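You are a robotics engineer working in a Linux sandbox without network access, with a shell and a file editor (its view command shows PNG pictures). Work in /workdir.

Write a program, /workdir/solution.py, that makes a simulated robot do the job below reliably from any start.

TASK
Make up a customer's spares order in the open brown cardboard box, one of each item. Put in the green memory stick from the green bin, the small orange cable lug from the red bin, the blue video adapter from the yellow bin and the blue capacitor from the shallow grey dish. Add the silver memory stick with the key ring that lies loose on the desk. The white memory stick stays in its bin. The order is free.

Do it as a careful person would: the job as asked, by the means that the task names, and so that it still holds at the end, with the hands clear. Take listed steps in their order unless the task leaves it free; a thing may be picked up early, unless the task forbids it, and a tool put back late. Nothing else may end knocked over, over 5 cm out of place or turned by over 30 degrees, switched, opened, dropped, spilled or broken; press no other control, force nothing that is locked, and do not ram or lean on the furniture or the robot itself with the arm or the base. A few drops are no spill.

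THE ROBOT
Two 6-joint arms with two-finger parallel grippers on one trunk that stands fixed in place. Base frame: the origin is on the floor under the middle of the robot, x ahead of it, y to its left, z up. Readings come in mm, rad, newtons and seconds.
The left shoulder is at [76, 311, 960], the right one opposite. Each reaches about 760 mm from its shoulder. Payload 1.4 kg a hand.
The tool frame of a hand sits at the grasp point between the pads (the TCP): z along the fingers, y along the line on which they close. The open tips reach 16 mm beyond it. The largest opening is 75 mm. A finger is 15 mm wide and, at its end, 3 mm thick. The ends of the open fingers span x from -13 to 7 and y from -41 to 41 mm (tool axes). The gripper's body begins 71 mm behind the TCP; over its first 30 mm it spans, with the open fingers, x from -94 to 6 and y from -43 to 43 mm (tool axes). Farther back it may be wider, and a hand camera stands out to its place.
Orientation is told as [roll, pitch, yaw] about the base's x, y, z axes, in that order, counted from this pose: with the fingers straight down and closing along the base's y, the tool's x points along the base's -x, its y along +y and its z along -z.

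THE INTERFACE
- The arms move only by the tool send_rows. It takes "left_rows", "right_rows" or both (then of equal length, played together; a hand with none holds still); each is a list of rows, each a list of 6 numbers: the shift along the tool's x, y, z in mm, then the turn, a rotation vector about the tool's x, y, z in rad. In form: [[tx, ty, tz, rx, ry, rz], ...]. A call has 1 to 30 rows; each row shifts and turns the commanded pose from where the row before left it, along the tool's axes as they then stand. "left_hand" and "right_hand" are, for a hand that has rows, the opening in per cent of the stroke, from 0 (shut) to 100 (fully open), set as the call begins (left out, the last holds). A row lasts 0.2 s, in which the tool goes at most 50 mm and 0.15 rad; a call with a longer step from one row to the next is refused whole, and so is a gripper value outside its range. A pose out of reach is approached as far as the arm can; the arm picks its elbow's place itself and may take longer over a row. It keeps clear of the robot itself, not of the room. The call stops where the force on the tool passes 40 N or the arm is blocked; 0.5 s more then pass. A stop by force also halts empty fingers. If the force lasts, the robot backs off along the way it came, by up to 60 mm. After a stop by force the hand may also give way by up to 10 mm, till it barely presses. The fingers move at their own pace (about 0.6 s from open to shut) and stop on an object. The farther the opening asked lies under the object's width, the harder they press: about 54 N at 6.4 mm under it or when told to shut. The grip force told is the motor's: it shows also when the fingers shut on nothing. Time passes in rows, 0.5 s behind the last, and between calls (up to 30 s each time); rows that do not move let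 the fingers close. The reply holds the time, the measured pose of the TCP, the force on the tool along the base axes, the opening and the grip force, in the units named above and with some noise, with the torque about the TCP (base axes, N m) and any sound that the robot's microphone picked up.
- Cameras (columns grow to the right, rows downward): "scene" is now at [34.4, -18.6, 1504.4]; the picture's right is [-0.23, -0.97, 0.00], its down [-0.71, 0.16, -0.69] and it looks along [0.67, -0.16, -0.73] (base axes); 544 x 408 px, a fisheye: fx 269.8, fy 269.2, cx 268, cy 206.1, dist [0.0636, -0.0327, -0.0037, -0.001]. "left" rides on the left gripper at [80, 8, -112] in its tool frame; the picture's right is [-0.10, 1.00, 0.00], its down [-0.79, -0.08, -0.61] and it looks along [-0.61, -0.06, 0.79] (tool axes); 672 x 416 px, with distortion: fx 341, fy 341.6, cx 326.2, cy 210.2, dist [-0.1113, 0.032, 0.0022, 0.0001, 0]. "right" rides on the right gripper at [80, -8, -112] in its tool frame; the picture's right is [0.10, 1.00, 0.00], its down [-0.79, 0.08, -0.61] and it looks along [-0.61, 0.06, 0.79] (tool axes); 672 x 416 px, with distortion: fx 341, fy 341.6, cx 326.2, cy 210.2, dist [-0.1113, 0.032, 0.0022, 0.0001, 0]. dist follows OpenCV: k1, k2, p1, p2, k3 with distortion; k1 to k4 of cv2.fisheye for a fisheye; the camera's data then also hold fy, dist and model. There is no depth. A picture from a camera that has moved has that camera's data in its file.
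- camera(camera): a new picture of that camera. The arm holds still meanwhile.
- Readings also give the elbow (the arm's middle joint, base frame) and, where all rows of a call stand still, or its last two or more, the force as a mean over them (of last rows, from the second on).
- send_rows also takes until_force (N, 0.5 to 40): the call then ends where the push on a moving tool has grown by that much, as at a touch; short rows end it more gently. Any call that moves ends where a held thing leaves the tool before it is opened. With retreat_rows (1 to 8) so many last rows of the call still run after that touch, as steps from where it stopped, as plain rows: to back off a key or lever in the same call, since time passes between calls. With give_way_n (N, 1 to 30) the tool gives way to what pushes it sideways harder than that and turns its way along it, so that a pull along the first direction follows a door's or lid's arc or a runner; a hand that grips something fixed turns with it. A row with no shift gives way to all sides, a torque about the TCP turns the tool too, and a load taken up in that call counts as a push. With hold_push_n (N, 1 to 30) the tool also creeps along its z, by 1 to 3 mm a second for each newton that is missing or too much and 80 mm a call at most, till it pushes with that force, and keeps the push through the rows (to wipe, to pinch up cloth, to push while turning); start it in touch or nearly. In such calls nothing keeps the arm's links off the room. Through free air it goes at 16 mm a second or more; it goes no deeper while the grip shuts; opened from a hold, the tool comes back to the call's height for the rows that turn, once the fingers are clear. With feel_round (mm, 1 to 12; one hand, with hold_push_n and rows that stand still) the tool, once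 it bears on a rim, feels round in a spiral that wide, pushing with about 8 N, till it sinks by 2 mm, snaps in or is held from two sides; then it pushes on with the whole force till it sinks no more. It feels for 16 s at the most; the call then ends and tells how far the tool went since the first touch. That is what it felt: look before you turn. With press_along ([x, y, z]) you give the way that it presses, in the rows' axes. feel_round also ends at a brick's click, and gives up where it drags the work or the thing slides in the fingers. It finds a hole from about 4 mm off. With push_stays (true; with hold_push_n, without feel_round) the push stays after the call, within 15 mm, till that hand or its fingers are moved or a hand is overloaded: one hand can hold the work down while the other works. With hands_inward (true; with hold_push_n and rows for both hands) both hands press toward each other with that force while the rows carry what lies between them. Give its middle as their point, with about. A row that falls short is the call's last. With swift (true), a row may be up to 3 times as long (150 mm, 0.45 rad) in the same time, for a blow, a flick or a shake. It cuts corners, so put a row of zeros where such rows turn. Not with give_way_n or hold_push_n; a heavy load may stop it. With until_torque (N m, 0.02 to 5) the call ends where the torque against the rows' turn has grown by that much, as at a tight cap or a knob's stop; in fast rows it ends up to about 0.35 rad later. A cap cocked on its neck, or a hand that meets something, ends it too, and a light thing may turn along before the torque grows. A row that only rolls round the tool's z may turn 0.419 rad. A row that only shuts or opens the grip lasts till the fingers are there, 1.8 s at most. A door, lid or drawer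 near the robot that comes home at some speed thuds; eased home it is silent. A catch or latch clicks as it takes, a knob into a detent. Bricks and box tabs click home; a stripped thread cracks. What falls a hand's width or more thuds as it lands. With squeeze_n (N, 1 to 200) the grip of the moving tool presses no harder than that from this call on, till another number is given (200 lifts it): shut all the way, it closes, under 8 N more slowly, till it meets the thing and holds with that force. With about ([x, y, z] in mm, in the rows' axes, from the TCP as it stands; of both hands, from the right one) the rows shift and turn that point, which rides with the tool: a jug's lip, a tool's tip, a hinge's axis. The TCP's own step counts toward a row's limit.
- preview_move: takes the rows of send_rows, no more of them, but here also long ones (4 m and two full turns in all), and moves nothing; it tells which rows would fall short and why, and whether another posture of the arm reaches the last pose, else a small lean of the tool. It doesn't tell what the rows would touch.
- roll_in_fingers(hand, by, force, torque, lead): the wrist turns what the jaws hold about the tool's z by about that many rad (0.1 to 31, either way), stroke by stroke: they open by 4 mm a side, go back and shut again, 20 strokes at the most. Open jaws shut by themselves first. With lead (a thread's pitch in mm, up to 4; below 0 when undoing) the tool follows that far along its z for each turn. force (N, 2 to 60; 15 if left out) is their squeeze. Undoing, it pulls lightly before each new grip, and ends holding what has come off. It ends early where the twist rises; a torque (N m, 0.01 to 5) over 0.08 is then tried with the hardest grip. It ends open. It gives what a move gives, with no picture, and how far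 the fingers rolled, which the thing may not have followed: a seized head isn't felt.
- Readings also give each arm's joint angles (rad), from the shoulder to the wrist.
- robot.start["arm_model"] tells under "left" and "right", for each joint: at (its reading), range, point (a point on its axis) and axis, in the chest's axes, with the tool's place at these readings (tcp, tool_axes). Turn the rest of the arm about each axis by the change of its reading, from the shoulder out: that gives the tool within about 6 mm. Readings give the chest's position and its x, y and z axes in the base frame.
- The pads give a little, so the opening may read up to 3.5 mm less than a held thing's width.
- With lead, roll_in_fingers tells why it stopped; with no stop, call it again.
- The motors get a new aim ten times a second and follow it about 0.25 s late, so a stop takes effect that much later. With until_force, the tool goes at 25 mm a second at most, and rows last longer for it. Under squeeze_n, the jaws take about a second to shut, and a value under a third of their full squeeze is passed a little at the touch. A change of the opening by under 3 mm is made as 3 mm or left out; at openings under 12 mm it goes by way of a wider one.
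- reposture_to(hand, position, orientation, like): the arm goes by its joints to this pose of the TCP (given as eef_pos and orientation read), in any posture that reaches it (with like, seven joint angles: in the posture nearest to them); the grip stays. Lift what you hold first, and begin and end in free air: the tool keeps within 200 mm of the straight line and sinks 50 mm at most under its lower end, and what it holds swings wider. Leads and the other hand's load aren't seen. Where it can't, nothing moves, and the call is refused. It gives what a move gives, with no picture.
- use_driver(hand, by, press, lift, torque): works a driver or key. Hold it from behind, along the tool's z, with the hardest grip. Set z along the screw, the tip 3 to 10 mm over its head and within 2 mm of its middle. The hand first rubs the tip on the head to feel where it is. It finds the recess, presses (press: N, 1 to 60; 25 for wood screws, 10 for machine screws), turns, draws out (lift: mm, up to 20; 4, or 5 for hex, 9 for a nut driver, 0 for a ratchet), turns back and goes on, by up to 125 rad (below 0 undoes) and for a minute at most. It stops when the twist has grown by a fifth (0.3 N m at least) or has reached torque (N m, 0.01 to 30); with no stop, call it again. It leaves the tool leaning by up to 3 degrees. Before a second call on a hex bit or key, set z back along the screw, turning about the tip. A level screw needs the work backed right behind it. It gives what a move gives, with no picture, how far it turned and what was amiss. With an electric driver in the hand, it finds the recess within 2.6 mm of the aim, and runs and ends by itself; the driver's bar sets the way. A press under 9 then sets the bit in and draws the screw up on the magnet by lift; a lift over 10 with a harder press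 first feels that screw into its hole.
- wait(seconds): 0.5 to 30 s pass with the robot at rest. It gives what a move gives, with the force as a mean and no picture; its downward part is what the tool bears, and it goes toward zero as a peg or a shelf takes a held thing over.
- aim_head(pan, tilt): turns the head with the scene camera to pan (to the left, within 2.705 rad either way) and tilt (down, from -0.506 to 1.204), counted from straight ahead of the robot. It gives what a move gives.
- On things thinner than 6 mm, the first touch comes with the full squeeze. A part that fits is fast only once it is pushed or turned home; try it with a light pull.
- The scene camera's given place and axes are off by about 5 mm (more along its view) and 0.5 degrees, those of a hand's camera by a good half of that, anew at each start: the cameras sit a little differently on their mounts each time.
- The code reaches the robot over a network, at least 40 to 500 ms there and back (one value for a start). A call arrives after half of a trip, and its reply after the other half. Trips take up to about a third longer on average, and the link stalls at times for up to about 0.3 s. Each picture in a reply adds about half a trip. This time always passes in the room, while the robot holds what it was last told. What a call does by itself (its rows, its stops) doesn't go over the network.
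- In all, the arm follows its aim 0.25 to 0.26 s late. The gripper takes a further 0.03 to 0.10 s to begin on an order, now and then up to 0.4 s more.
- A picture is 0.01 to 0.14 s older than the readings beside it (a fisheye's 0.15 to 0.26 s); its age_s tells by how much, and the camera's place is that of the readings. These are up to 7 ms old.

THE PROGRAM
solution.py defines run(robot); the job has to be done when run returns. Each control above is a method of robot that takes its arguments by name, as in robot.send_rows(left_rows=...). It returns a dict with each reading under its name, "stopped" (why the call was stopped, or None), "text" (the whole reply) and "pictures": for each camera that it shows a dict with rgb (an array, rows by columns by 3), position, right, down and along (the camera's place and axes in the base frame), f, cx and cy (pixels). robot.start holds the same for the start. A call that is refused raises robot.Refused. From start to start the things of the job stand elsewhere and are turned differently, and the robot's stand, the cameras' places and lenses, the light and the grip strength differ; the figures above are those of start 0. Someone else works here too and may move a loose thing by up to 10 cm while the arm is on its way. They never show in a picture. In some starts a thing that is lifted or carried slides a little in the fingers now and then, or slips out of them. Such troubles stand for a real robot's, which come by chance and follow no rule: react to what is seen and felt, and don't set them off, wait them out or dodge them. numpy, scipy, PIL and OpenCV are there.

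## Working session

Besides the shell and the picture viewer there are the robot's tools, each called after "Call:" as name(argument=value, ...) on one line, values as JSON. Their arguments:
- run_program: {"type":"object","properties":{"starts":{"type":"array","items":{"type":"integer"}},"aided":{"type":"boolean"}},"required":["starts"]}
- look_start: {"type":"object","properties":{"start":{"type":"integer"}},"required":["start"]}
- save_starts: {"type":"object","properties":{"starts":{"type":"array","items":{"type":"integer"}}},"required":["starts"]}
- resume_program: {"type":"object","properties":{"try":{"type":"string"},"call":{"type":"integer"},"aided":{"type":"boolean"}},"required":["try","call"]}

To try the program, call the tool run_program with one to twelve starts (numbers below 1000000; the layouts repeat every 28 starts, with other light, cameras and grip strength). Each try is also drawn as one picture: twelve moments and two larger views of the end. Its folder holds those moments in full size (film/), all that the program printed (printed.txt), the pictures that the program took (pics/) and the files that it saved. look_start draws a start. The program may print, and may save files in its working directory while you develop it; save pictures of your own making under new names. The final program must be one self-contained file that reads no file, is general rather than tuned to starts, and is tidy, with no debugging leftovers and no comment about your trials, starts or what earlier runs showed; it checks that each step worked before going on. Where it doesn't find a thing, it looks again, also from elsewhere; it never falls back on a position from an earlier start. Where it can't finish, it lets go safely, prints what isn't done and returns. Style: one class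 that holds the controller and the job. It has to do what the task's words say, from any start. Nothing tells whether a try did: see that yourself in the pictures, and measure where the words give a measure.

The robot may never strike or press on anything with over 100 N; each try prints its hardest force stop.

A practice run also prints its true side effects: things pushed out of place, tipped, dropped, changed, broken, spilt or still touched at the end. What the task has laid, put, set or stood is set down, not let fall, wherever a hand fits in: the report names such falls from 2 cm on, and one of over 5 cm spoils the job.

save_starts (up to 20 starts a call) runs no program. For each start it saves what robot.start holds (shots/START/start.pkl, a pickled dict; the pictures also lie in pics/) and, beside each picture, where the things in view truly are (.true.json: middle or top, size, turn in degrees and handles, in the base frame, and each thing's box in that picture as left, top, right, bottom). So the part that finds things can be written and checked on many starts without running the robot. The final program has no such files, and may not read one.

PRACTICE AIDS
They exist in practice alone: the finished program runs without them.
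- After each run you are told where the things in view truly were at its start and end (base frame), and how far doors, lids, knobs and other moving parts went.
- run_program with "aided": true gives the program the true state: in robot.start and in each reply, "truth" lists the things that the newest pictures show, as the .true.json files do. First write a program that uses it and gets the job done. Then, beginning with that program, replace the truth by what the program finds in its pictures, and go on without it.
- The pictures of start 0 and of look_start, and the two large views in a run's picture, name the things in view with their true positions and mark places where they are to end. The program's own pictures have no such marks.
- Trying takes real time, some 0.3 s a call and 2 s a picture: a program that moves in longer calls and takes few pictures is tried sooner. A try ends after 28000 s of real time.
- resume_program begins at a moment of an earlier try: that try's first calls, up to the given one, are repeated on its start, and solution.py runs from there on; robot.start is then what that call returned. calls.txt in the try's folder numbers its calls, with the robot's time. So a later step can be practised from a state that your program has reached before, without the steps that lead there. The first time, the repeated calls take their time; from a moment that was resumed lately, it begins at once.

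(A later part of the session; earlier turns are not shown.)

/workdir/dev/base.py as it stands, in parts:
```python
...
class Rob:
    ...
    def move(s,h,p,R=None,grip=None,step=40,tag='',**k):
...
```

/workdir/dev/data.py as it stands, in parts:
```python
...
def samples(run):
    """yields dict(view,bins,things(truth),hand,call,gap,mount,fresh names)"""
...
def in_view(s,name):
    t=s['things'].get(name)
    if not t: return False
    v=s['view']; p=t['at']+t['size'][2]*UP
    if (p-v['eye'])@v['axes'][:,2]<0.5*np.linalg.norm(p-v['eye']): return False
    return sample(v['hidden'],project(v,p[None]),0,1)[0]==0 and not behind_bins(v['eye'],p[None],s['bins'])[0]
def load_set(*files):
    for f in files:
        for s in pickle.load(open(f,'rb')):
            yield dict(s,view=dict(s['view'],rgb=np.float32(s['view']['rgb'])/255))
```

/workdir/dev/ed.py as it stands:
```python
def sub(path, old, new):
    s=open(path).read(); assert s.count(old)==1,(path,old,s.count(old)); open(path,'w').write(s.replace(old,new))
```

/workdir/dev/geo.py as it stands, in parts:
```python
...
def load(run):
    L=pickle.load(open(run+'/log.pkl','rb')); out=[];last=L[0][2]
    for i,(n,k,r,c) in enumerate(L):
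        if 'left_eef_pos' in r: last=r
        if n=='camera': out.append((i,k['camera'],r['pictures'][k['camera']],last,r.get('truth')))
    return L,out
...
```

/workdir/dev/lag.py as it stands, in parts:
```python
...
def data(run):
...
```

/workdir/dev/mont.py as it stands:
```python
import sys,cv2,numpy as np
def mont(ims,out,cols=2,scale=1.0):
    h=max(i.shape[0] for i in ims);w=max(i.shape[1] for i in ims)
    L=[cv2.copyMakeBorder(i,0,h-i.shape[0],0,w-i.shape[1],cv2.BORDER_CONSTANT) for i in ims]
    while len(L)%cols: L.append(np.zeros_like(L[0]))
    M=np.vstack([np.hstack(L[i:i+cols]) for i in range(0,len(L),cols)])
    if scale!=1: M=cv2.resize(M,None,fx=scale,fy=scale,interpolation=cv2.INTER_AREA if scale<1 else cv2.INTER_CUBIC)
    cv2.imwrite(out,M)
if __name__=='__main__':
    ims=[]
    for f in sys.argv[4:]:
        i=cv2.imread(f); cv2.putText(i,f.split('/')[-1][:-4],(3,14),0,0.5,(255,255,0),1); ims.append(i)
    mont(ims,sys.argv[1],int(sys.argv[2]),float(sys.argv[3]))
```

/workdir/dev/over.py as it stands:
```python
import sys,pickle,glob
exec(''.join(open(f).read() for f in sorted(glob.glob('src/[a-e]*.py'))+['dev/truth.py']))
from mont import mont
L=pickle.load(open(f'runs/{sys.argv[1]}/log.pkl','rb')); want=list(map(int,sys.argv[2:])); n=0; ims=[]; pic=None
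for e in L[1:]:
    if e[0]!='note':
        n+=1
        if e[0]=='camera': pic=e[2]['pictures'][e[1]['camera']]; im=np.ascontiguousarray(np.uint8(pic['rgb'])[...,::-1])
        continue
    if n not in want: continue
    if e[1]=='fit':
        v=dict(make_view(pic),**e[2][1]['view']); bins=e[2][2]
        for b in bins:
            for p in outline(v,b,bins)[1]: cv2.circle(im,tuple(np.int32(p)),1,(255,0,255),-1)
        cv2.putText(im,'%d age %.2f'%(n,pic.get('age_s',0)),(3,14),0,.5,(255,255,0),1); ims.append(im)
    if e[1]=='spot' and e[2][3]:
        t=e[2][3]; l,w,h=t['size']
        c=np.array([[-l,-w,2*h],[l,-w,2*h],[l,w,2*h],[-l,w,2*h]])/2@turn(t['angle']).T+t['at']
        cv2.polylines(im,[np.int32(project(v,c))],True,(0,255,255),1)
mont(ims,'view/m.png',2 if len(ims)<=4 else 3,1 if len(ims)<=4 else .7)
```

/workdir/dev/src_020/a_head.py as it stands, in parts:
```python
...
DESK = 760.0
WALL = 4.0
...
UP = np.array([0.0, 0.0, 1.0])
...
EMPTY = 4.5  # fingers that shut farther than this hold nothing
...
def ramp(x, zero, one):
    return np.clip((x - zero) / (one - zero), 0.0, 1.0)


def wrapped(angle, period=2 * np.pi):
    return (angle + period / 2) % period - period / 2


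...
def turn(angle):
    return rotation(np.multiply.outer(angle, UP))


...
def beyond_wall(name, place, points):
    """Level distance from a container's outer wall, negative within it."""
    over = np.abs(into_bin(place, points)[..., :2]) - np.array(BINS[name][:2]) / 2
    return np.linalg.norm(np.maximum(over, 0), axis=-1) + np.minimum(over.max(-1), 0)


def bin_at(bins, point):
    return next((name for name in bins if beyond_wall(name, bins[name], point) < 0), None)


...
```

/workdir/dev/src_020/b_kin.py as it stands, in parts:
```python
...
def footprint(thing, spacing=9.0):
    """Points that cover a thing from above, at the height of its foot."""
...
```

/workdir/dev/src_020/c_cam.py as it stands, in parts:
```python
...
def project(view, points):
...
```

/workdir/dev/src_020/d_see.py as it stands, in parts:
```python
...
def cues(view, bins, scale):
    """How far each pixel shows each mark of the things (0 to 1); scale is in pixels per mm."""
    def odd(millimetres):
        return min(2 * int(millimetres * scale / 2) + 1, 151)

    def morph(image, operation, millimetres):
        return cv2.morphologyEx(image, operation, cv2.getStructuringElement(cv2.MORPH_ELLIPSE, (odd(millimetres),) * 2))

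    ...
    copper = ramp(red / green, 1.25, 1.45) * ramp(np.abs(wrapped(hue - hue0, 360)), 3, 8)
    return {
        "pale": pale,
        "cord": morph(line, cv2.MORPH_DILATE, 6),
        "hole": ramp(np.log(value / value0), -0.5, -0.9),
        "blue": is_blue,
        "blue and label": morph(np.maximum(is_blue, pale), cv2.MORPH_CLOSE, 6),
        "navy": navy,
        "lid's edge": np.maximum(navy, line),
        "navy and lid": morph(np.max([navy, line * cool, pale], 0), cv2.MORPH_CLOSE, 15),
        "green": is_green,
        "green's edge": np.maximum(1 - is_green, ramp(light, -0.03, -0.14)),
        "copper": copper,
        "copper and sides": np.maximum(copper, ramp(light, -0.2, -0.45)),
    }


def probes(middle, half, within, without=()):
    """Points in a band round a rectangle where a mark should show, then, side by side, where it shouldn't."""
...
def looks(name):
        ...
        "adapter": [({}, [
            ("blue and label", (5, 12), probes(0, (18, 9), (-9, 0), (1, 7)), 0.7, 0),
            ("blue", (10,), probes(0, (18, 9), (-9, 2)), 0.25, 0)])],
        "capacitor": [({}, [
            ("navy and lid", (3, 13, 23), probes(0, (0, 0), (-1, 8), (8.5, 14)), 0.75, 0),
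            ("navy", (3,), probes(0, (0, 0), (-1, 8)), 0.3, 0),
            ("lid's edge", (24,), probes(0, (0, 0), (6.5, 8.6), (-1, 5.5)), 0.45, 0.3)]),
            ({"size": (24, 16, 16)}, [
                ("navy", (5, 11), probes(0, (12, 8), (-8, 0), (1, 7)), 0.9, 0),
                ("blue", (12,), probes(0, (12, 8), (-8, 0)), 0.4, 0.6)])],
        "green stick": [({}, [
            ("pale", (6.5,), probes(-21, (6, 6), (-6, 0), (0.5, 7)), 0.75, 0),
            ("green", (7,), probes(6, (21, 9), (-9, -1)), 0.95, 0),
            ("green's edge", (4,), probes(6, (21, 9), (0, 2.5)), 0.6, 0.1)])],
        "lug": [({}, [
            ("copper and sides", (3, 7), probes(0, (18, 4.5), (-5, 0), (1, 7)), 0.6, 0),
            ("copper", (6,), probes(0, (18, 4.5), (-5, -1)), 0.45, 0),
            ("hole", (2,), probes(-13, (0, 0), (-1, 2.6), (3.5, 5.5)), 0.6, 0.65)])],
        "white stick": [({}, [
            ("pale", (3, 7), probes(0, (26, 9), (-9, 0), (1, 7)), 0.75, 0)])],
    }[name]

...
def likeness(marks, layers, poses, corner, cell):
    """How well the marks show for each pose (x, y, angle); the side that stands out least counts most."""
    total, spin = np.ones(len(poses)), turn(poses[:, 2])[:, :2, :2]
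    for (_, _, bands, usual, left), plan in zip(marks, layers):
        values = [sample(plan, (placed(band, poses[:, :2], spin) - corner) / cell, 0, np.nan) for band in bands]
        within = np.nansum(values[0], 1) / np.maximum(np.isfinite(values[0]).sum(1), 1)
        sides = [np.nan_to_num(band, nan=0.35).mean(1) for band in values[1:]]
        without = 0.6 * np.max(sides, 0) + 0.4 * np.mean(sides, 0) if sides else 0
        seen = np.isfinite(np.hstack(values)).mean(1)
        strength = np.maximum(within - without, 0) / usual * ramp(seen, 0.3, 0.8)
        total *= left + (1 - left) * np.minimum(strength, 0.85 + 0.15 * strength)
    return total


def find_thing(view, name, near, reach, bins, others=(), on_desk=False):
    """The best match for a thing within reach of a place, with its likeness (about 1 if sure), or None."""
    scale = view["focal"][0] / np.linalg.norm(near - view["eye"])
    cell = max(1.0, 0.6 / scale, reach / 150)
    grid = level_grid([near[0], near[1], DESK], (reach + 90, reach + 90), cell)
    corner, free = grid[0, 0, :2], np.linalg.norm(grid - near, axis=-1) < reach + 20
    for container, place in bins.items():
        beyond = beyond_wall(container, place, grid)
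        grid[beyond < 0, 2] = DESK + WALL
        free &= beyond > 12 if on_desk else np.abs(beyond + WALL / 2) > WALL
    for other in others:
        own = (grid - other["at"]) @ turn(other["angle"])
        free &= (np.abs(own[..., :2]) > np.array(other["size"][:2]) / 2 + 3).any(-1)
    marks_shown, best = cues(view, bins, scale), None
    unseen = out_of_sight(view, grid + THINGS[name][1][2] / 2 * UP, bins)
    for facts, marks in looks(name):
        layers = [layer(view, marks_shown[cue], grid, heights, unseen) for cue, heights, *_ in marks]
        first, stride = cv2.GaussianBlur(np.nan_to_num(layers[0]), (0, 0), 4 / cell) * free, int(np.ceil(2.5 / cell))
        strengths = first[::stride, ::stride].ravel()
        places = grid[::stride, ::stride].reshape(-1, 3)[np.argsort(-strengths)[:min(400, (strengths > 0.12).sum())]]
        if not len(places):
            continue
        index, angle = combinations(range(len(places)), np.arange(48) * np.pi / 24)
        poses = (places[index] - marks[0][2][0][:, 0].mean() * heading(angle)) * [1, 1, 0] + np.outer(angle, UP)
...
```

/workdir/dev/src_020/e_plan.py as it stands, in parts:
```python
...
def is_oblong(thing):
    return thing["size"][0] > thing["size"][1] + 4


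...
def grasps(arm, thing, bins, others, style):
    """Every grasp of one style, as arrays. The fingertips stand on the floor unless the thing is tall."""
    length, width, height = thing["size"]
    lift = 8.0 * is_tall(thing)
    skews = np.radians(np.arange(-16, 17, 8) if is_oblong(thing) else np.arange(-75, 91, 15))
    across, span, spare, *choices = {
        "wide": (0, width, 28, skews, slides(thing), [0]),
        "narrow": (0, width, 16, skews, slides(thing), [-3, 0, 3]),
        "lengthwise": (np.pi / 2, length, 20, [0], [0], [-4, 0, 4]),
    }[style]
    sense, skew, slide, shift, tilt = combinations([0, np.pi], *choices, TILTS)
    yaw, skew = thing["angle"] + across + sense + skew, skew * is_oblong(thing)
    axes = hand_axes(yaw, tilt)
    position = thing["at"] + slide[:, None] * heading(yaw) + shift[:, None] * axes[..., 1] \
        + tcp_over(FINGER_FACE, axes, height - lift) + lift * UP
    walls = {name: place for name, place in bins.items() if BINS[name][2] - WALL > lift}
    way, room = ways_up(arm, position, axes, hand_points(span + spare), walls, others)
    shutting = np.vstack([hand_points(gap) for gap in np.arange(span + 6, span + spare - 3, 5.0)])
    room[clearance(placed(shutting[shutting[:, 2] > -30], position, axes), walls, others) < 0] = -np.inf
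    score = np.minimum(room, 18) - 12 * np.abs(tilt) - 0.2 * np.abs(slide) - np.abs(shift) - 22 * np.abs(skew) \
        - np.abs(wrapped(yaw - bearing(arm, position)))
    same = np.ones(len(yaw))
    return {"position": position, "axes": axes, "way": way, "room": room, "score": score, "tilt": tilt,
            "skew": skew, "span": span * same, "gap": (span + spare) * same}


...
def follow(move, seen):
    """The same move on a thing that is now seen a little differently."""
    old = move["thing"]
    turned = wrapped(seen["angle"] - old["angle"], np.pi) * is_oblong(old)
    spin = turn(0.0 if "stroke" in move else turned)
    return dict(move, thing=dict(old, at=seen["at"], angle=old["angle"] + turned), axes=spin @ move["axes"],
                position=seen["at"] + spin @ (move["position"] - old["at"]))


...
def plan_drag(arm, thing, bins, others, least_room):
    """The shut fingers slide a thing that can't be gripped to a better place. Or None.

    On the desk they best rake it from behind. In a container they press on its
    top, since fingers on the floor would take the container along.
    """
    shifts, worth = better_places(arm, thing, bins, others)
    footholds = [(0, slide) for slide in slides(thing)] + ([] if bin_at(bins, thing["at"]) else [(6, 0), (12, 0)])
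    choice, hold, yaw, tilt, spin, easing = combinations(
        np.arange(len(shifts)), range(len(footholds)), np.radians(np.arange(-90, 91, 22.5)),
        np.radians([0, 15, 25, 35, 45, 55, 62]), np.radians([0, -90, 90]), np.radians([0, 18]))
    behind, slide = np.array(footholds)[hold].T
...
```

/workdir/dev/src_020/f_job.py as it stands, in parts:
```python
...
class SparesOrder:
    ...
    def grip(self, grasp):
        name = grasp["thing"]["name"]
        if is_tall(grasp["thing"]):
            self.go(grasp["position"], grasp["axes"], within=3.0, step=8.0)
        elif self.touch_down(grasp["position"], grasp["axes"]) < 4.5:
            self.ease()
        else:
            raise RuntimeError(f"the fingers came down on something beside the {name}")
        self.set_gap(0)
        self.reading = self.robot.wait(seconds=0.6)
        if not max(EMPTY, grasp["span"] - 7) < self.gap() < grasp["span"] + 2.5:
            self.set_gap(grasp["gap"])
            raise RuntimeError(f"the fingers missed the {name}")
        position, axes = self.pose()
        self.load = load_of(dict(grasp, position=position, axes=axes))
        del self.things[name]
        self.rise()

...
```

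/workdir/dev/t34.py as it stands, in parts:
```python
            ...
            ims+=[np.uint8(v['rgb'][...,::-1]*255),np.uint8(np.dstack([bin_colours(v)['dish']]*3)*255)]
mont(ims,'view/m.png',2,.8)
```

```bash
cd /workdir; cat > dev/t40.py <<'E'
exec(open('dev/data.py').read())
np.set_printoptions(precision=1,suppress=True,linewidth=200)
if sys.argv[1]=='make':
    S=[]
    for run in sys.argv[2:]:
        k=0
        for s in samples(os.path.basename(run)):
            if s['hand']=='scene' or s['count']<40: continue
            for name,t in s['things'].items():
                home=bin_at(s['bins'],t['at'])
                if name=='key stick' or not home or home=='box' or t['at'][2]>765.5 or not in_view(s,name) or np.linalg.norm(t['at']-s['view']['eye'])>260: continue
                if not any(np.linalg.norm(np.array(f['centre'][:2])-t['at'][:2])<20 and 'bin' not in f['name'] for f in s['fresh']): continue
                gap=-beyond_wall(home,s['bins'][home],footprint(t)).max()-4
                if gap<10 and k<25:
                    k+=1; S.append(dict(s,name=name,wall=gap,view=dict(s['view'],rgb=np.uint8(np.round(s['view']['rgb']*255)))))
    pickle.dump(S,open('view/near.pkl','wb')); print(len(S))
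else:
    R={}
    for s in load_set('view/near.pkl'):
        name=s['name']; t=s['things'][name]; f=find_thing(s['view'],name,t['at'],15,s['bins'])
        if not f: R.setdefault(name,[]).append((0,99,99,99)); continue
        own=turn(-t['angle'])@(f['at']-t['at']); a=np.degrees(wrapped(f['angle']-t['angle'],np.pi))*is_oblong(t)
        R.setdefault(name,[]).append((f['likeness'],own[0],own[1],a))
        if len(sys.argv)>2 and (f['likeness']<.7 or abs(a)>6): print(s['run'],s['call'],name,'wall %.0f'%s['wall'],np.array(R[name][-1]))
    for name,r in R.items():
        r=np.array(r); g=r[r[:,0]>.55]
        print(name,len(r),'L',np.round(np.percentile(r[:,0],[10,25,50]),2).tolist(),'n',len(g),'p50',np.percentile(np.abs(g[:,1:]),50,axis=0),'p90',np.percentile(np.abs(g[:,1:]),90,axis=0),'max',np.abs(g[:,1:]).max(0))
E
export OMP_NUM_THREADS=1; time python3 dev/t40.py make runs/016_start54 runs/017_* runs/018_* runs/019_start64; time python3 dev/t40.py test
```

```text
117
adapter 65 L [0.52, 1.01, 1.05] n 58 p50 [2.5 0.9 2.4] p90 [ 5.1  2.  10.7] max [13.6  8.7 25.8]
white stick 46 L [0.73, 1.0, 1.01] n 44 p50 [1.4 0.4 0.6] p90 [2.  1.  2.9] max [4.1 6.  5.2]
lug 6 L [0.28, 0.38, 0.72] n 3 p50 [ 0.8  4.  80.1] p90 [ 1.1  4.1 81.1] max [ 1.2  4.2 81.4]
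real	0m21.445s
user	0m18.611s
sys	0m1.496s

real	0m41.870s
user	0m38.763s
sys	0m1.602s
```

```bash
cd /workdir; cat > /tmp/p5.py <<'E'
import sys; sys.path.insert(0,'dev')
from ed import sub
sub('src/e_plan.py','np.arange(span + 6, span + spare - 3, 5.0)','np.arange(span + spare - 5, 0, -5.0)')
sub('src/d_see.py','''    for container, place in bins.items():
        beyond = beyond_wall(container, place, grid)
        grid[beyond < 0, 2] = DESK + WALL
''','''    in_wall = np.zeros_like(free)
    for place_name, place in bins.items():
        beyond = beyond_wall(place_name, place, grid)
        grid[beyond < 0, 2] = DESK + WALL
        in_wall |= (beyond > 1 - WALL) & (beyond < 3)
'''.replace('place_name','container'))
sub('src/d_see.py','''THINGS[name][1][2] / 2 * UP, bins)
''','''THINGS[name][1][2] / 2 * UP, bins) & ~in_wall
''')
E
python3 /tmp/p5.py; export OMP_NUM_THREADS=1; python3 dev/t40.py test v
```

```text
017_start31 69 adapter wall 10 [ 0.6 -1.4 -1.   0.5]
017_start31 76 adapter wall 10 [ 0.1 -9.9 -2.4 64.5]
017_start39 192 white stick wall 2 [ 0.8  3.9  1.  -8.8]
017_start44 82 adapter wall 10 [ 1.   1.6 -0.5 10.6]
017_start44 319 lug wall 5 [ 1.2 -1.2 -4.  80.1]
017_start44 322 lug wall 5 [ 1.  -0.4 -4.2 81.4]
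017_start44 326 lug wall 5 [  0.5   0.6 -10.4  81.4]
017_start56 193 white stick wall 2 [ 0.4  1.8 -2.5  0.2]
017_start56 198 white stick wall 2 [ 0.6  1.8 -3.5  2.5]
017_start56 218 lug wall 5 [  1.1   0.8  -2.9 -69.1]
017_start56 221 lug wall 5 [  0.4  -0.3  -3.2 -75.4]
018_start59 75 adapter wall 7 [ 0.3 -5.5 -0.2  2.2]
018_start59 80 adapter wall 7 [  0.1 -10.8  -6.4  63.2]
018_start59 85 adapter wall 7 [ 0.  -9.  -1.3  3.3]
018_start59 160 white stick wall 2 [ 0.7  2.   1.  -0.2]
018_start65 114 adapter wall -0 [1.1 0.  0.  7.7]
018_start65 117 adapter wall -0 [ 1.   0.   1.4 24.8]
018_start65 129 adapter wall -0 [1.  2.5 0.6 7.1]
018_start65 174 adapter wall 1 [ 0.6  0.3 -1.7  0.2]
018_start65 177 adapter wall 1 [ 0.5 -1.2 -1.4  0.6]
018_start74 200 lug wall 9 [  0.2 -10.4   0.2  -6.3]
019_start64 70 adapter wall 6 [ 1.1  1.6 -1.1 -6.7]
019_start64 74 adapter wall 6 [1.  2.8 1.7 9.6]
019_start64 128 adapter wall -0 [  0.   17.9  -7.1 -61.9]
019_start64 147 adapter wall 1 [  1.1  -7.5  -6.6 -10.1]
019_start64 284 adapter wall 1 [ 1.1  0.6  0.6 -8.7]
adapter 65 L [0.59, 1.05, 1.08] n 59 p50 [2.1 0.9 1.6] p90 [4.7 1.7 7.2] max [13.6  8.7 24.8]
white stick 46 L [0.89, 1.03, 1.03] n 45 p50 [1.  0.5 1.8] p90 [2.1 1.  2.8] max [4.  6.  8.8]
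lug 6 L [0.28, 0.38, 0.72] n 3 p50 [ 0.8  4.  80.1] p90 [ 1.1  4.1 81.1] max [ 1.2  4.2 81.4]
```

```bash
cd /workdir; cat > dev/t41.py <<'E'
exec(open('dev/data.py').read())
from mont import mont
want=[a.split(':') for a in sys.argv[1:]]; ims=[]
for s in load_set('view/near.pkl'):
    if [s['run'][4:].replace('start',''),str(s['call'])] not in want or s['name']=='white stick': continue
    name=s['name']; t=s['things'][name]; f=find_thing(s['view'],name,t['at'],15,s['bins']); v=s['view']
    p=project(v,t['at']+5*UP); k=3; M=np.array([[k,0,120-k*p[0]],[0,k,120-k*p[1]]])
    im=cv2.warpAffine(np.uint8(v['rgb'][...,::-1]*255),M,(240,240),flags=cv2.INTER_CUBIC)
    for g,col in((t,(0,255,0)),(f,(255,0,255))):
        l,w,h=g['size']; c=np.array([[-l,-w,2*h],[l,-w,2*h],[l,w,2*h],[-l,w,2*h]])/2@turn(g['angle']).T+g['at']
        cv2.polylines(im,[np.int32(project(v,c)*k+M[:,2])],True,col,1)
    cv2.putText(im,'%s:%d %.2f'%(s['run'][-2:],s['call'],f['likeness']),(2,12),0,.45,(255,255,0),1); ims.append(im)
mont(ims,'view/m.png',5)
E
OMP_NUM_THREADS=1 python3 dev/t41.py 31:69 31:76 44:82 44:319 56:218 59:75 59:80 65:114 65:117 65:174 64:70 64:74 64:128 64:147 64:284
```

```text
(no output)
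```

View /workdir/view/m.png

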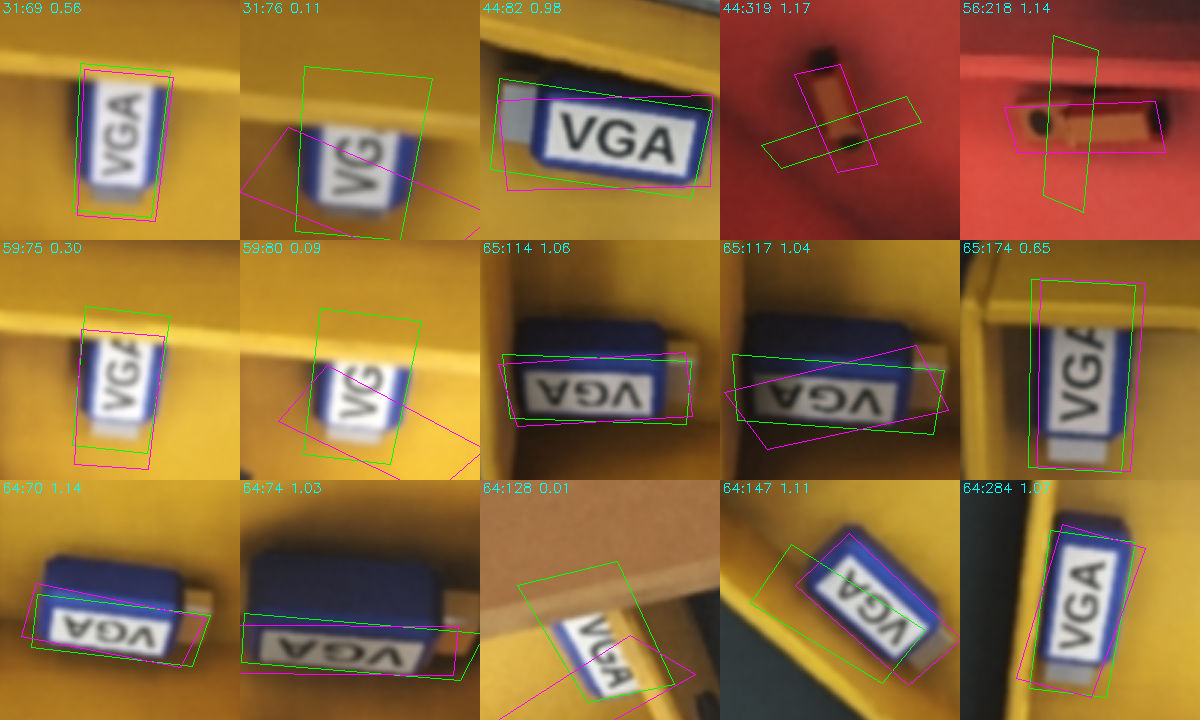

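```bash
cd /workdir; export OMP_NUM_THREADS=1; (for n in adapter lug capacitor; do python3 dev/t22.py $n view/set1.pkl; done > /tmp/before.txt 2>&1); cat /tmp/before.txt | cut -c1-200; python3 - <<'E'
import sys; sys.path.insert(0,'dev')
from ed import sub
sub('src/d_see.py','np.minimum(strength, 0.85 + 0.15 * strength)','np.minimum(strength, 0.85 + 0.15 * strength if sides else 1)')
E
(python3 dev/t40.py test > /tmp/a.txt &); for n in adapter lug capacitor; do python3 dev/t22.py $n view/set1.pkl; done | cut -c1-200; cat /tmp/a.txt
```

```text
adapter 77 0.66s each
home 55 L pct [0.0, 0.92, 1.1, 1.15] fake [0.0, 0.0, 0.08] bias [ 1.  -0.2  0.2] p90 [4.1 2.5 5.3]
else 22 L pct [1.08, 1.1, 1.14, 1.17] fake [0.01, 0.3, 0.44] bias [ 2.1 -0.   0.6] p90 [3.7 1.1 3.6]
lug 47 0.69s each
home 43 L pct [0.48, 0.95, 1.18, 1.24] fake [0.01, 0.24, 0.78] bias [ 2.3  0.1 -1. ] p90 [3.9 1.  6.4]
else 4 L pct [0.51, 0.73, 1.28, 1.31] fake [0.25, 0.3, 0.31] bias [ 0.9  1.1 47.6] p90 [ 5.1  4.  79.6]
capacitor 48 1.03s each
home 30 L pct [0.25, 0.48, 1.37, 1.51] fake [0.29, 0.37, 0.41] bias [ 0.1 -0.4  0. ] p90 [1.3 1.1 0. ]
else 18 L pct [0.3, 0.89, 1.03, 1.33] fake [0.24, 0.33, 0.4] bias [-0.2  0.   0. ] p90 [2.1 1.6 0. ]
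adapter 77 0.68s each
home 55 L pct [0.0, 0.91, 1.05, 1.06] fake [0.0, 0.0, 0.08] bias [ 1.  -0.1  0. ] p90 [3.6 3.1 5.3]
else 22 L pct [1.0, 1.01, 1.06, 1.06] fake [0.01, 0.3, 0.37] bias [1.7 0.  1.9] p90 [3.9 1.2 3.7]
lug 47 0.69s each
home 43 L pct [0.4, 0.94, 1.05, 1.08] fake [0.01, 0.24, 0.66] bias [ 2.2  0.1 -0.9] p90 [3.9 1.3 6.7]
else 4 L pct [0.5, 0.67, 1.09, 1.11] fake [0.24, 0.29, 0.3] bias [ 0.2  2.7 51.1] p90 [ 1.6  4.1 82.6]
capacitor 48 0.98s each
home 30 L pct [0.22, 0.42, 1.1, 1.14] fake [0.28, 0.37, 0.41] bias [ 0.  -0.3  0. ] p90 [1.2 1.1 0. ]
else 18 L pct [0.3, 0.74, 0.88, 1.01] fake [0.24, 0.33, 0.4] bias [-0.2  0.   0. ] p90 [2.1 1.6 0. ]
adapter 65 L [0.59, 1.01, 1.04] n 59 p50 [1.8 0.5 1.7] p90 [ 3.9  1.9 10.7] max [12.9  9.  26.9]
white stick 46 L [0.89, 1.03, 1.03] n 45 p50 [1.  0.5 1.8] p90 [2.1 1.  2.8] max [4.  6.  8.8]
lug 6 L [0.26, 0.36, 0.68] n 3 p50 [ 0.8  3.7 81.1] p90 [ 1.3  4.  81.3] max [ 1.4  4.  81.4]
```

```bash
cd /workdir; export OMP_NUM_THREADS=1; python3 - <<'E'
import sys; sys.path.insert(0,'dev')
from ed import sub
sub('src/d_see.py','np.minimum(strength, 0.85 + 0.15 * strength if sides else 1)','np.minimum(strength, 0.85 + 0.15 * strength)')
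E
for v in '(2, 13), probes(0, (18, 9), (-9, 0), (1, 7)), 0.7' '(2, 13), probes(0, (17, 9), (-9, 0), (0.5, 6)), 0.7' '(1, 14), probes(0, (17, 9), (-9, 0), (0.5, 6)), 0.7'; do
sed -i "s/(\"blue and label\", .*, 0),/(\"blue and label\", $v, 0),/" src/d_see.py; grep '("blue and label",' src/d_see.py
(python3 dev/t40.py test | grep adapter > /tmp/a.txt &); python3 dev/t22.py adapter view/set1.pkl | cut -c1-200; cat /tmp/a.txt; done
```

```text
            ("blue and label", (2, 13), probes(0, (18, 9), (-9, 0), (1, 7)), 0.7, 0),
adapter 77 0.66s each
home 55 L pct [0.0, 0.73, 1.08, 1.14] fake [0.0, 0.0, 0.06] bias [ 1.3 -0.1  0.2] p90 [4.8 4.1 3.7]
else 22 L pct [0.99, 1.1, 1.14, 1.17] fake [0.01, 0.28, 0.32] bias [ 2.3 -0.1  0. ] p90 [4.2 1.3 4.3]
adapter 65 L [0.56, 1.0, 1.07] n 58 p50 [2.3 0.9 1.2] p90 [5.2 1.8 5.3] max [13.6  8.8 15.1]
            ("blue and label", (2, 13), probes(0, (17, 9), (-9, 0), (0.5, 6)), 0.7, 0),
adapter 77 0.62s each
home 55 L pct [0.0, 0.62, 1.05, 1.11] fake [0.0, 0.0, 0.05] bias [ 1. -0. -0.] p90 [3.8 3.4 5.5]
else 22 L pct [0.92, 1.02, 1.1, 1.14] fake [0.01, 0.18, 0.25] bias [2.2 0.1 1. ] p90 [4.2 1.5 4.3]
adapter 65 L [0.46, 0.91, 1.05] n 57 p50 [1.8 0.6 2. ] p90 [4.  1.7 7.8] max [14.1  8.9 15.7]
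            ("blue and label", (1, 14), probes(0, (17, 9), (-9, 0), (0.5, 6)), 0.7, 0),
adapter 77 0.62s each
home 55 L pct [0.0, 0.52, 1.04, 1.11] fake [0.0, 0.0, 0.04] bias [0.8 0.1 0. ] p90 [4.8 2.3 7. ]
else 22 L pct [0.92, 0.99, 1.11, 1.14] fake [0.01, 0.17, 0.25] bias [ 2. -0. -0.] p90 [4.  1.3 4.3]
adapter 65 L [0.43, 0.81, 1.05] n 56 p50 [2.1 1.  1.7] p90 [5.2 1.6 7.3] max [13.6  8.5 16.1]
```

```bash
cd /workdir; sed -i 's/("blue and label", .*, 0),/("blue and label", (2.5, 13), probes(0, (18, 9), (-9, 0), (1, 7)), 0.7, 0),/' src/d_see.py; python3 - <<'E'
import sys; sys.path.insert(0,'dev')
from ed import sub
sub('src/e_plan.py','''    """The same move on a thing that is now seen a little differently."""
    old = move["thing"]
    turned = wrapped(seen["angle"] - old["angle"], np.pi) * is_oblong(old)
''','''    """The same move on a thing that is now seen a little differently; its angle is averaged."""
    old = move["thing"]
    turned = wrapped(seen["angle"] - old["angle"], np.pi) * is_oblong(old) / 2
''')
E
for r in "019_start79 149 175 capacitor" "019_start79 306 325 lug" "019_start60 245 265 capacitor" "019_start73 194 235 green"; do set -- $r; echo $r; awk -v a=$2 -v b=$3 '$1>=a && $1<=b' runs/$1/notes.txt | grep "spot $4" | grep -v " r0 " | cut -c1-130; done; grep DROP runs/019_*/notes.txt | cut -c1-100
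```

```text
019_start79 149 175 capacitor
151 t302 spot capacitor r150 L0.32 [447.8  50.2 764. ] 90 box  LYING err [2.5 1.8 3. ] -62
153 t308 spot capacitor r150 L0.45 [444.8  52.5 764. ] 85 box  LYING err [-0.4  4.1  3. ] -66
162 t334 spot capacitor r40 L0.45 [443.8  49.9 764. ] 84 box  LYING err [1.4 1.5 3. ] -67
165 t346 spot capacitor r150 L0.31 [443.4  50.  764. ] 260 box  LYING err [1.  1.4 3. ] -71
167 t351 spot capacitor r150 L0.35 [352.   82.4 760. ] 90 None  LYING err [-89.3  26.8  -1. ] -62
170 t362 spot capacitor r40 L0.28 [343.6  94.8 760. ] 93 None  LYING err [-97.9  39.6  -1. ] -58
173 t371 spot capacitor r150 L0.42 [561.6 -24.9 760. ] 3 None  LYING err [120.3 -80.2  -1. ] 31
175 t376 spot capacitor r40 L0.44 [559.2 -20.9 760. ] 161 None   err [116.8 -71.3  -1. ] 9
019_start79 306 325 lug
308 t711 spot lug r150 L0.45 [531.  180.3 760. ] -1 None   err [-12.8  -1.8   0. ] 88
310 t715 spot lug r40 L0.51 [534.4 179.9 760. ] 0 None   err [-9.5 -2.   0. ] 89
312 t721 spot lug r150 L0.11 [527.6  61.9 764. ] 163 box   err [ -16.4 -120.3    4. ] 73
314 t729 spot lug r150 L0.04 [531.5 192.9 760. ] 316 None   err [-12.8  10.5   0. ] 45
316 t734 spot lug r150 L0.28 [532.2 184.3 760. ] 338 None   err [-12.3   2.    0. ] 68
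318 t738 spot lug r150 L0.22 [430.4 133.4 764. ] 331 box   err [-114.1  -49.2    4. ] 61
320 t742 spot lug r150 L0.00 [586.  392.8 764. ] 25 red   err [ 41.5 210.2   4. ] -64
322 t746 spot lug r150 L0.18 [527.1 187.8 760. ] 162 None   err [-17.4   5.2   0. ] 72
324 t750 spot lug r150 L0.01 [557.  419.1 760. ] 18 None   err [ 12.1 236.7   0. ] -72
019_start60 245 265 capacitor
247 t434 spot capacitor r150 L0.49 [438.4 -23.9 764. ] 167 box   err [-1.3  3.   1. ] -73
249 t439 spot capacitor r40 L0.52 [438.8 -27.9 764. ] 206 box   err [-1.3 -0.8  1. ] -33
251 t445 spot capacitor r150 L0.40 [438.9 -20.9 764. ] 239 box  LYING err [-1.1  6.5  1. ] 0
255 t452 spot capacitor r40 L0.40 [442.5 -21.9 764. ] 62 box  LYING err [2.5 6.  1. ] 1
255 t452 spot capacitor r40 L0.40 [442.5 -21.9 764. ] 62 box  LYING err [2.5 6.  1. ] 1
255 t452 spot capacitor r40 L0.40 [442.5 -21.9 764. ] 62 box  LYING err [2.5 6.  1. ] 1
257 t465 spot capacitor r150 L0.37 [441.4 -29.4 764. ] 153 box  LYING err [ 1.2 -1.   1. ] -87
259 t471 spot capacitor r40 L0.39 [442.5 -30.  764. ] 333 box  LYING err [ 2.1 -1.7  1. ] -87
261 t477 spot capacitor r150 L0.35 [346.    0.7 760. ] 90 None  LYING err [-94.7  25.9  -3. ] 29
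019_start73 194 235 green
196 t413 spot green stick r150 L0.46 [387.3 286.1 764. ] 24 green   err [2.4 1.5 0. ] -43
198 t417 spot green stick r40 L0.47 [387.5 284.3 764. ] 33 green   err [ 2.6 -0.4  0. ] -35
202 t426 spot green stick r150 L0.42 [387.2 284.  764. ] 28 green   err [ 2.6 -0.9  0. ] -39
206 t433 spot green stick r40 L0.44 [386.9 282.4 764. ] 28 green   err [ 2.4 -2.5  0. ] -39
208 t442 spot green stick r150 L0.56 [384.7 283.1 764. ] 32 green   err [ 0.1 -1.7  0. ] -36
210 t446 spot green stick r40 L0.55 [385.  282.2 764. ] 33 green   err [ 0.4 -2.6  0. ] -35
212 t452 spot green stick r150 L0.50 [386.7 282.9 764. ] 34 green   err [ 2.2 -1.7  0. ] -34
220 t467 spot green stick r150 L0.47 [387.9 283.  764. ] 33 green   err [ 2.5 -0.6  0. ] -35
222 t471 spot green stick r40 L0.47 [387.4 283.7 764. ] 35 green   err [2.  0.1 0. ] -33
224 t477 spot green stick r150 L0.44 [388.5 284.  764. ] 27 green   err [ 2.8 -3.5  0. ] -40
226 t482 spot green stick r40 L0.46 [388.2 284.6 764. ] 30 green   err [ 2.5 -2.8  0. ] -38
228 t491 spot green stick r150 L0.53 [385.8 284.  764. ] 33 green   err [ 0.4 -3.   0. ] -35
230 t495 spot green stick r40 L0.55 [386.2 284.  764. ] 16 green   err [ 1.  -2.6  0. ] -51
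232 t501 spot green stick r150 L0.50 [385.2 287.6 764. ] 24 green   err [0.1 1.4 0. ] -44
234 t505 spot green stick r40 L0.47 [384.8 287.7 764. ] 24 green   err [-0.1  2.3  0. ] -44
runs/019_start60/notes.txt:53 t98 DROP key stick [ 584.1 -125.3  882. ]
runs/019_start60/notes.txt:242 t426 DROP capacitor [416.4 -15.2 901.8]
runs/019_start60/notes.txt:333 t654 DROP green stick [440.7 199.7 888. ]
runs/019_start64/notes.txt:82 t141 DROP adapter [380.9 -33.2 889.2]
runs/019_start73/notes.txt:29 t62 DROP key stick [469.3  16.9 898.9]
runs/019_start73/notes.txt:191 t402 DROP green stick [385.2 296.7 890.1]
runs/019_start73/notes.txt:294 t639 DROP lug [474.  210.2 885.7]
runs/019_start79/notes.txt:43 t90 DROP key stick [ 572.8 -102.8  898.8]
runs/019_start79/notes.txt:97 t193 DROP adapter [433.6 -51.8 888.4]
runs/019_start79/notes.txt:146 t292 DROP capacitor [444.8 -12.7 901.8]
runs/019_start79/notes.txt:233 t540 DROP green stick [438.5 201.1 885.9]
runs/019_start79/notes.txt:303 t701 DROP lug [536.6 181.4 879.3]
```

```bash
cd /workdir; cat > dev/t42.py <<'E'
exec(open('dev/data.py').read())
from mont import mont
ims=[]
for a in sys.argv[1:]:
    run,name,calls=a.split(':'); calls=list(map(int,calls.split(',')))
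    for s in samples(run):
        if s['call'] not in calls: continue
        t=s['things'][name]; v=s['view']; f=find_thing(v,name,t['at'],30,s['bins'])
        p=project(v,t['at']+5*UP); k=2.5; M=np.array([[k,0,100-k*p[0]],[0,k,100-k*p[1]]])
        im=cv2.warpAffine(np.uint8(v['rgb'][...,::-1]*255),M,(200,200),flags=cv2.INTER_CUBIC)
        if f:
            l,w,h=f['size']; c=np.array([[-l,-w,2*h],[l,-w,2*h],[l,w,2*h],[-l,w,2*h]])/2@turn(f['angle']).T+f['at']
            cv2.polylines(im,[np.int32(project(v,c)*k+M[:,2])],True,(255,0,255),1)
        cv2.putText(im,'%s:%d %.2f'%(run[-2:],s['call'],f['likeness'] if f else 0),(2,12),0,.45,(255,255,0),1); ims.append(im)
mont(ims,'view/m.png',6)
E
OMP_NUM_THREADS=1 python3 dev/t42.py "019_start79:capacitor:151,153,162,165" "019_start79:lug:308,310,312,316" "019_start60:capacitor:247,249,251,257" "019_start73:green stick:196,208,224" "019_start60:key stick:58,60,62,64,66,68"
```

```text
(no output)
```

View /workdir/view/m.png

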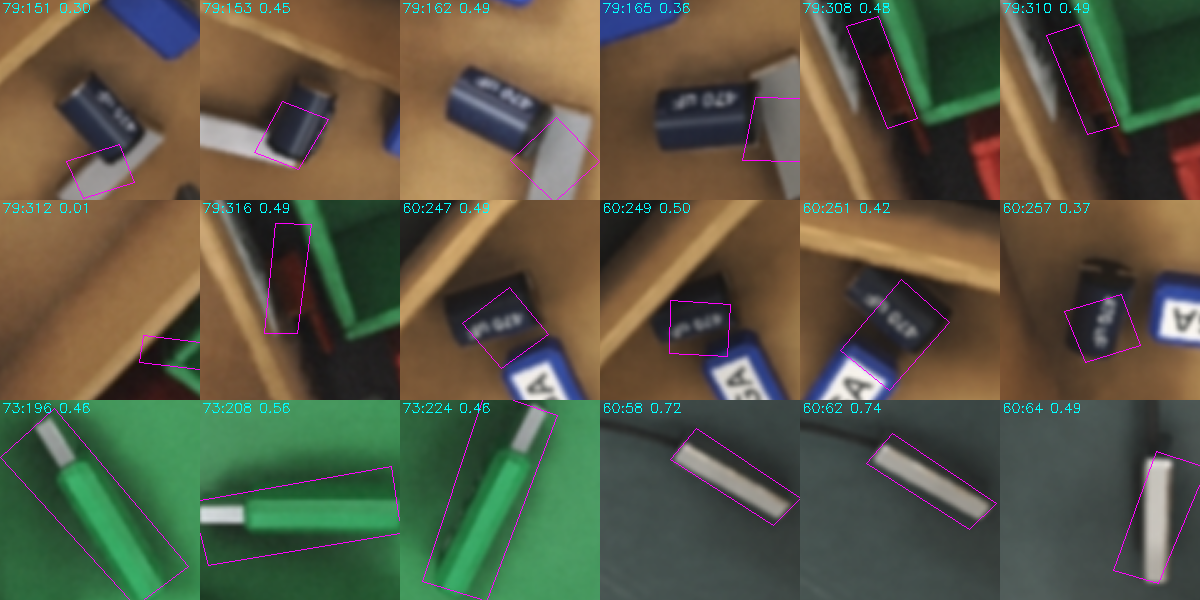

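```bash
cd /workdir; cat > dev/t43.py <<'E'
exec(open('dev/data.py').read())
from mont import mont
S=[]
for a in sys.argv[1:]:
    run,name,calls=a.split(':'); calls=list(map(int,calls.split(',')))
    S+=[dict(s,name=name) for s in samples(run) if s['call'] in calls]
pickle.dump(S,open('view/odd.pkl','wb'))
rows=[[],[],[],[]]
for s in S:
    if s['name']!='capacitor': continue
    t=s['things'][s['name']]; v=s['view']; c=cues(v,s['bins'],v['focal'][0]/np.linalg.norm(t['at']-v['eye']))
    p=project(v,t['at']+5*UP); k=1.6; M=np.array([[k,0,60-k*p[0]],[0,k,60-k*p[1]]])
    r=v['rgb']+.02; cool=r[...,2]/np.maximum(r[...,0],r[...,1])
    for row,im in zip(rows,(v['rgb'][...,::-1],c['navy'],c['blue'],np.clip(cool-.4,0,1))):
        im=im if im.ndim==3 else np.dstack([im]*3)
        row.append(cv2.warpAffine(np.uint8(im*255),M,(120,120)))
cv2.imwrite('view/m.png',np.vstack([np.hstack(r) for r in rows]))
E
OMP_NUM_THREADS=1 python3 dev/t43.py "019_start79:capacitor:151,153,162,165" "019_start60:capacitor:247,249,251,255,257,259" "019_start73:green stick:196,202,208,212,224,228"
```

```text
(no output)
```

View /workdir/view/m.png

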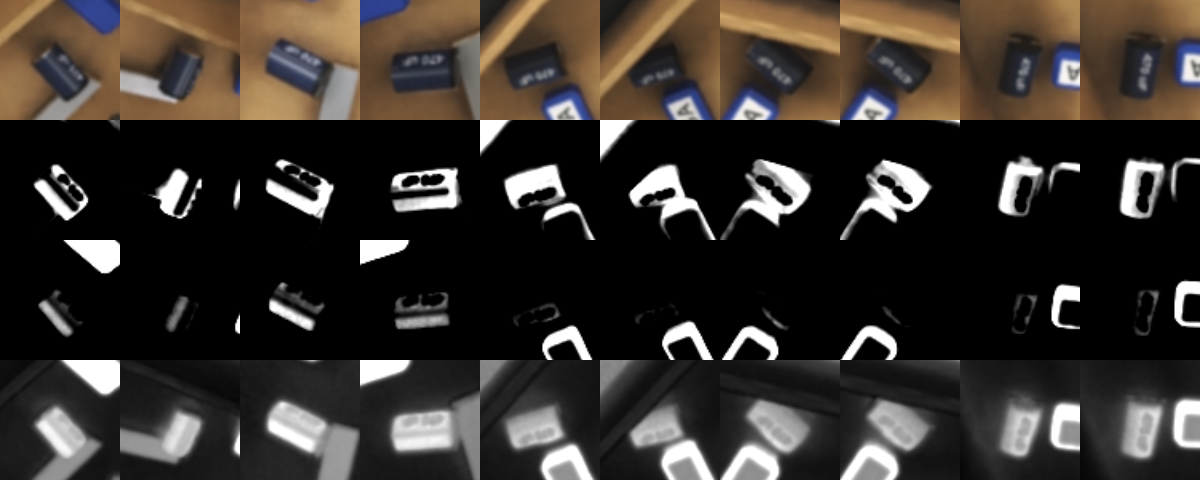

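```bash
cd /workdir; python3 - <<'E'
import sys; sys.path.insert(0,'dev')
from ed import sub
sub('src/d_see.py','''        "lid's edge": np''','''        "navy and print": morph(navy, cv2.MORPH_CLOSE, 8),
        "bluish": ramp(blue / np.maximum(red, green), 0.98, 1.1),
        "lid's edge": np''')
sub('src/d_see.py','''                ("navy", (5, 11), probes(0, (12, 8), (-8, 0), (1, 7)), 0.9, 0),
                ("blue", (12,), probes(0, (12, 8), (-8, 0)), 0.4, 0.6)])],''','''                ("navy and print", (6, 10), probes(0, (12, 8), (-8, 0), (1, 7)), 0.8, 0),
                ("bluish", (10,), probes(0, (12, 8), (-8, 0)), 0.6, 0.3)])],''')
sub('src/d_see.py','''            ("green's edge", (4,), probes(6, (21, 9), (0, 2.5)), 0.6, 0.1)])],''','''            ("green's edge", (4,), probes(6, (21, 9), (0, 2.5)), 0.6, 0.1)]),
            ({"size": (54, 9, 19)}, [
                ("pale", (6, 14), probes(-21, (6, 2.5), (-2.5, 0), (1, 7)), 0.75, 0),
                ("green", (17,), probes(6, (21, 4.5), (-4.5, -1)), 0.95, 0),
                ("green's edge", (4,), probes(6, (21, 4.5), (0, 2.5)), 0.6, 0.1)])],''')
sub('src/f_job.py','''        if not max(EMPTY, grasp["span"] - 7) < self.gap() < grasp["span"] + 2.5:''','''        if not max(EMPTY, min(grasp["thing"]["size"]) - 3) < self.gap() < grasp["span"] + 2.5:''')
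E
cat > dev/t44.py <<'E'
exec(open('dev/data.py').read())
np.set_printoptions(precision=1,suppress=True,linewidth=200)
for s in pickle.load(open('view/odd.pkl','rb')):
    t=s['things'][s['name']]; f=find_thing(s['view'],s['name'],t['at'],100,s['bins'])
    print(s['run'][-2:],s['call'],s['name'],'%.2f'%f['likeness'],f['size'],(f['at']-t['at'])[:2],int(np.degrees(f['angle']))%180)
E
export OMP_NUM_THREADS=1; python3 dev/t44.py; (python3 dev/t22.py capacitor view/set1.pkl > /tmp/a.txt &); python3 dev/t22.py "green stick" view/set1.pkl; sleep 20; cat /tmp/a.txt
```

```text
79 151 capacitor 1.06 (24, 16, 16) [1.5 2.4] 86
79 153 capacitor 1.08 (24, 16, 16) [-2.   4.5] 91
79 162 capacitor 0.99 (24, 16, 16) [1.5 1.1] 85
79 165 capacitor 1.08 (24, 16, 16) [ 1.5 -0.1] 82
60 247 capacitor 0.84 (24, 16, 16) [3.6 1. ] 132
60 249 capacitor 0.84 (24, 16, 16) [1.5 5.5] 73
60 251 capacitor 0.78 (24, 16, 16) [0.6 6. ] 61
60 255 capacitor 0.89 (24, 16, 16) [2.  5.5] 66
60 257 capacitor 0.79 (24, 16, 16) [ 2. -0.] 139
60 259 capacitor 0.89 (24, 16, 16) [2.5 0.6] 132
73 196 green stick 0.69 (54, 9, 19) [ 17.8 117.9] 51
73 202 green stick 0.67 (54, 9, 19) [ 17.8 116.7] 52
73 208 green stick 0.56 (54, 19, 9) [ 1.3 -4.6] 31
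73 212 green stick 0.69 (54, 9, 19) [ 17.1 120.1] 55
73 224 green stick 0.79 (54, 9, 19) [ 20.1 117.2] 49
73 228 green stick 0.58 (54, 9, 19) [ 0.9 -4. ] 22
green stick 45 1.20s each
home 35 L pct [0.0, 0.87, 1.02, 1.1] fake [0.66, 0.84, 0.88] bias [ 0.4 -0.3 -0.5] p90 [1.9 3.  2.8]
else 10 L pct [1.12, 1.13, 1.13, 1.13] fake [0.09, 0.16, 0.24] bias [-0.9  1.1  1.9] p90 [1.8 3.1 3.6]
capacitor 48 1.08s each
home 30 L pct [0.32, 0.67, 1.37, 1.51] fake [0.32, 0.45, 0.54] bias [ 0.1 -0.4  0. ] p90 [1.2 1.1 0. ]
else 18 L pct [0.17, 0.89, 1.03, 1.33] fake [0.26, 0.31, 0.37] bias [-0.2  0.   0. ] p90 [2.1 1.6 0. ]
```

```bash
cd /workdir; python3 - <<'E'
import sys; sys.path.insert(0,'dev')
from ed import sub
sub('src/d_see.py','''0.6, 0.1)]),
            ({"size": (54, 9, 19)}, [
                ("pale", (6, 14), probes(-21, (6, 2.5), (-2.5, 0), (1, 7)), 0.75, 0),
                ("green", (17,), probes(6, (21, 4.5), (-4.5, -1)), 0.95, 0),
                ("green's edge", (4,), probes(6, (21, 4.5), (0, 2.5)), 0.6, 0.1)])],''','''0.6, 0.1)])],''')
E
grep -B2 "SETBACK a container" runs/019_start73/notes.txt | cut -c1-170; python3 dev/over.py 019_start73 55 76 214; python3 - <<'E'
import glob,ast
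for f in sorted(glob.glob('runs/020_*/notes.txt')):
    for l in open(f):
        if ' fit ' in l:
            d=ast.literal_eval(l[l.index('{'):])
            b={k:v for k,v in d.items() if v[1]>40 and v[0]<0.5*v[1]}
            if b: print(f[5:-10],l.split()[0],l.split()[4:6],b)
E
```

```text
54 t123    retake 120 0.60
55 t123 fit right 116 0.57 [ 0.6 -0.5 -0.1] [-0.   0.1  0. ] tips [-3.5  1.   1. ] {'yellow': (22, 71)}
55 t123 SETBACK a container isn't where it was
--
75 t164    retake 154 0.59
76 t164 fit right 159 0.60 [ 0.5 -0.1  0.5] [-0. -0. -0.] tips [-3.5  1.   1. ] {'yellow': (28, 82)}
76 t164 SETBACK a container isn't where it was
--
212 t452 spot white stick r0 L0.08 [372.7 276.3 764. ] 25 green   err [ -17.1 -130.3    0. ] -63
214 t457 fit left 111 0.70 [-0.8  0.7 -0.2] [-0.2  0.2  0.1] tips [ 4.  -1.  -3.5] {'box': (22, 68)}
214 t457 SETBACK a container isn't where it was
020_start1002 44 ['158', '0.84'] {'box': (20, 41)}
020_start1002 137 ['56', '0.55'] {'box': (36, 76)}
020_start1003 118 ['164', '0.85'] {'box': (19, 41)}
020_start1003 138 ['139', '0.67'] {'box': (53, 115)}
020_start1004 102 ['56', '0.59'] {'dish': (21, 55)}
020_start1008 58 ['138', '0.71'] {'green': (21, 49)}
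020_start1009 196 ['124', '0.79'] {'red': (25, 55)}
020_start1011 145 ['149', '0.71'] {'box': (46, 103)}
```

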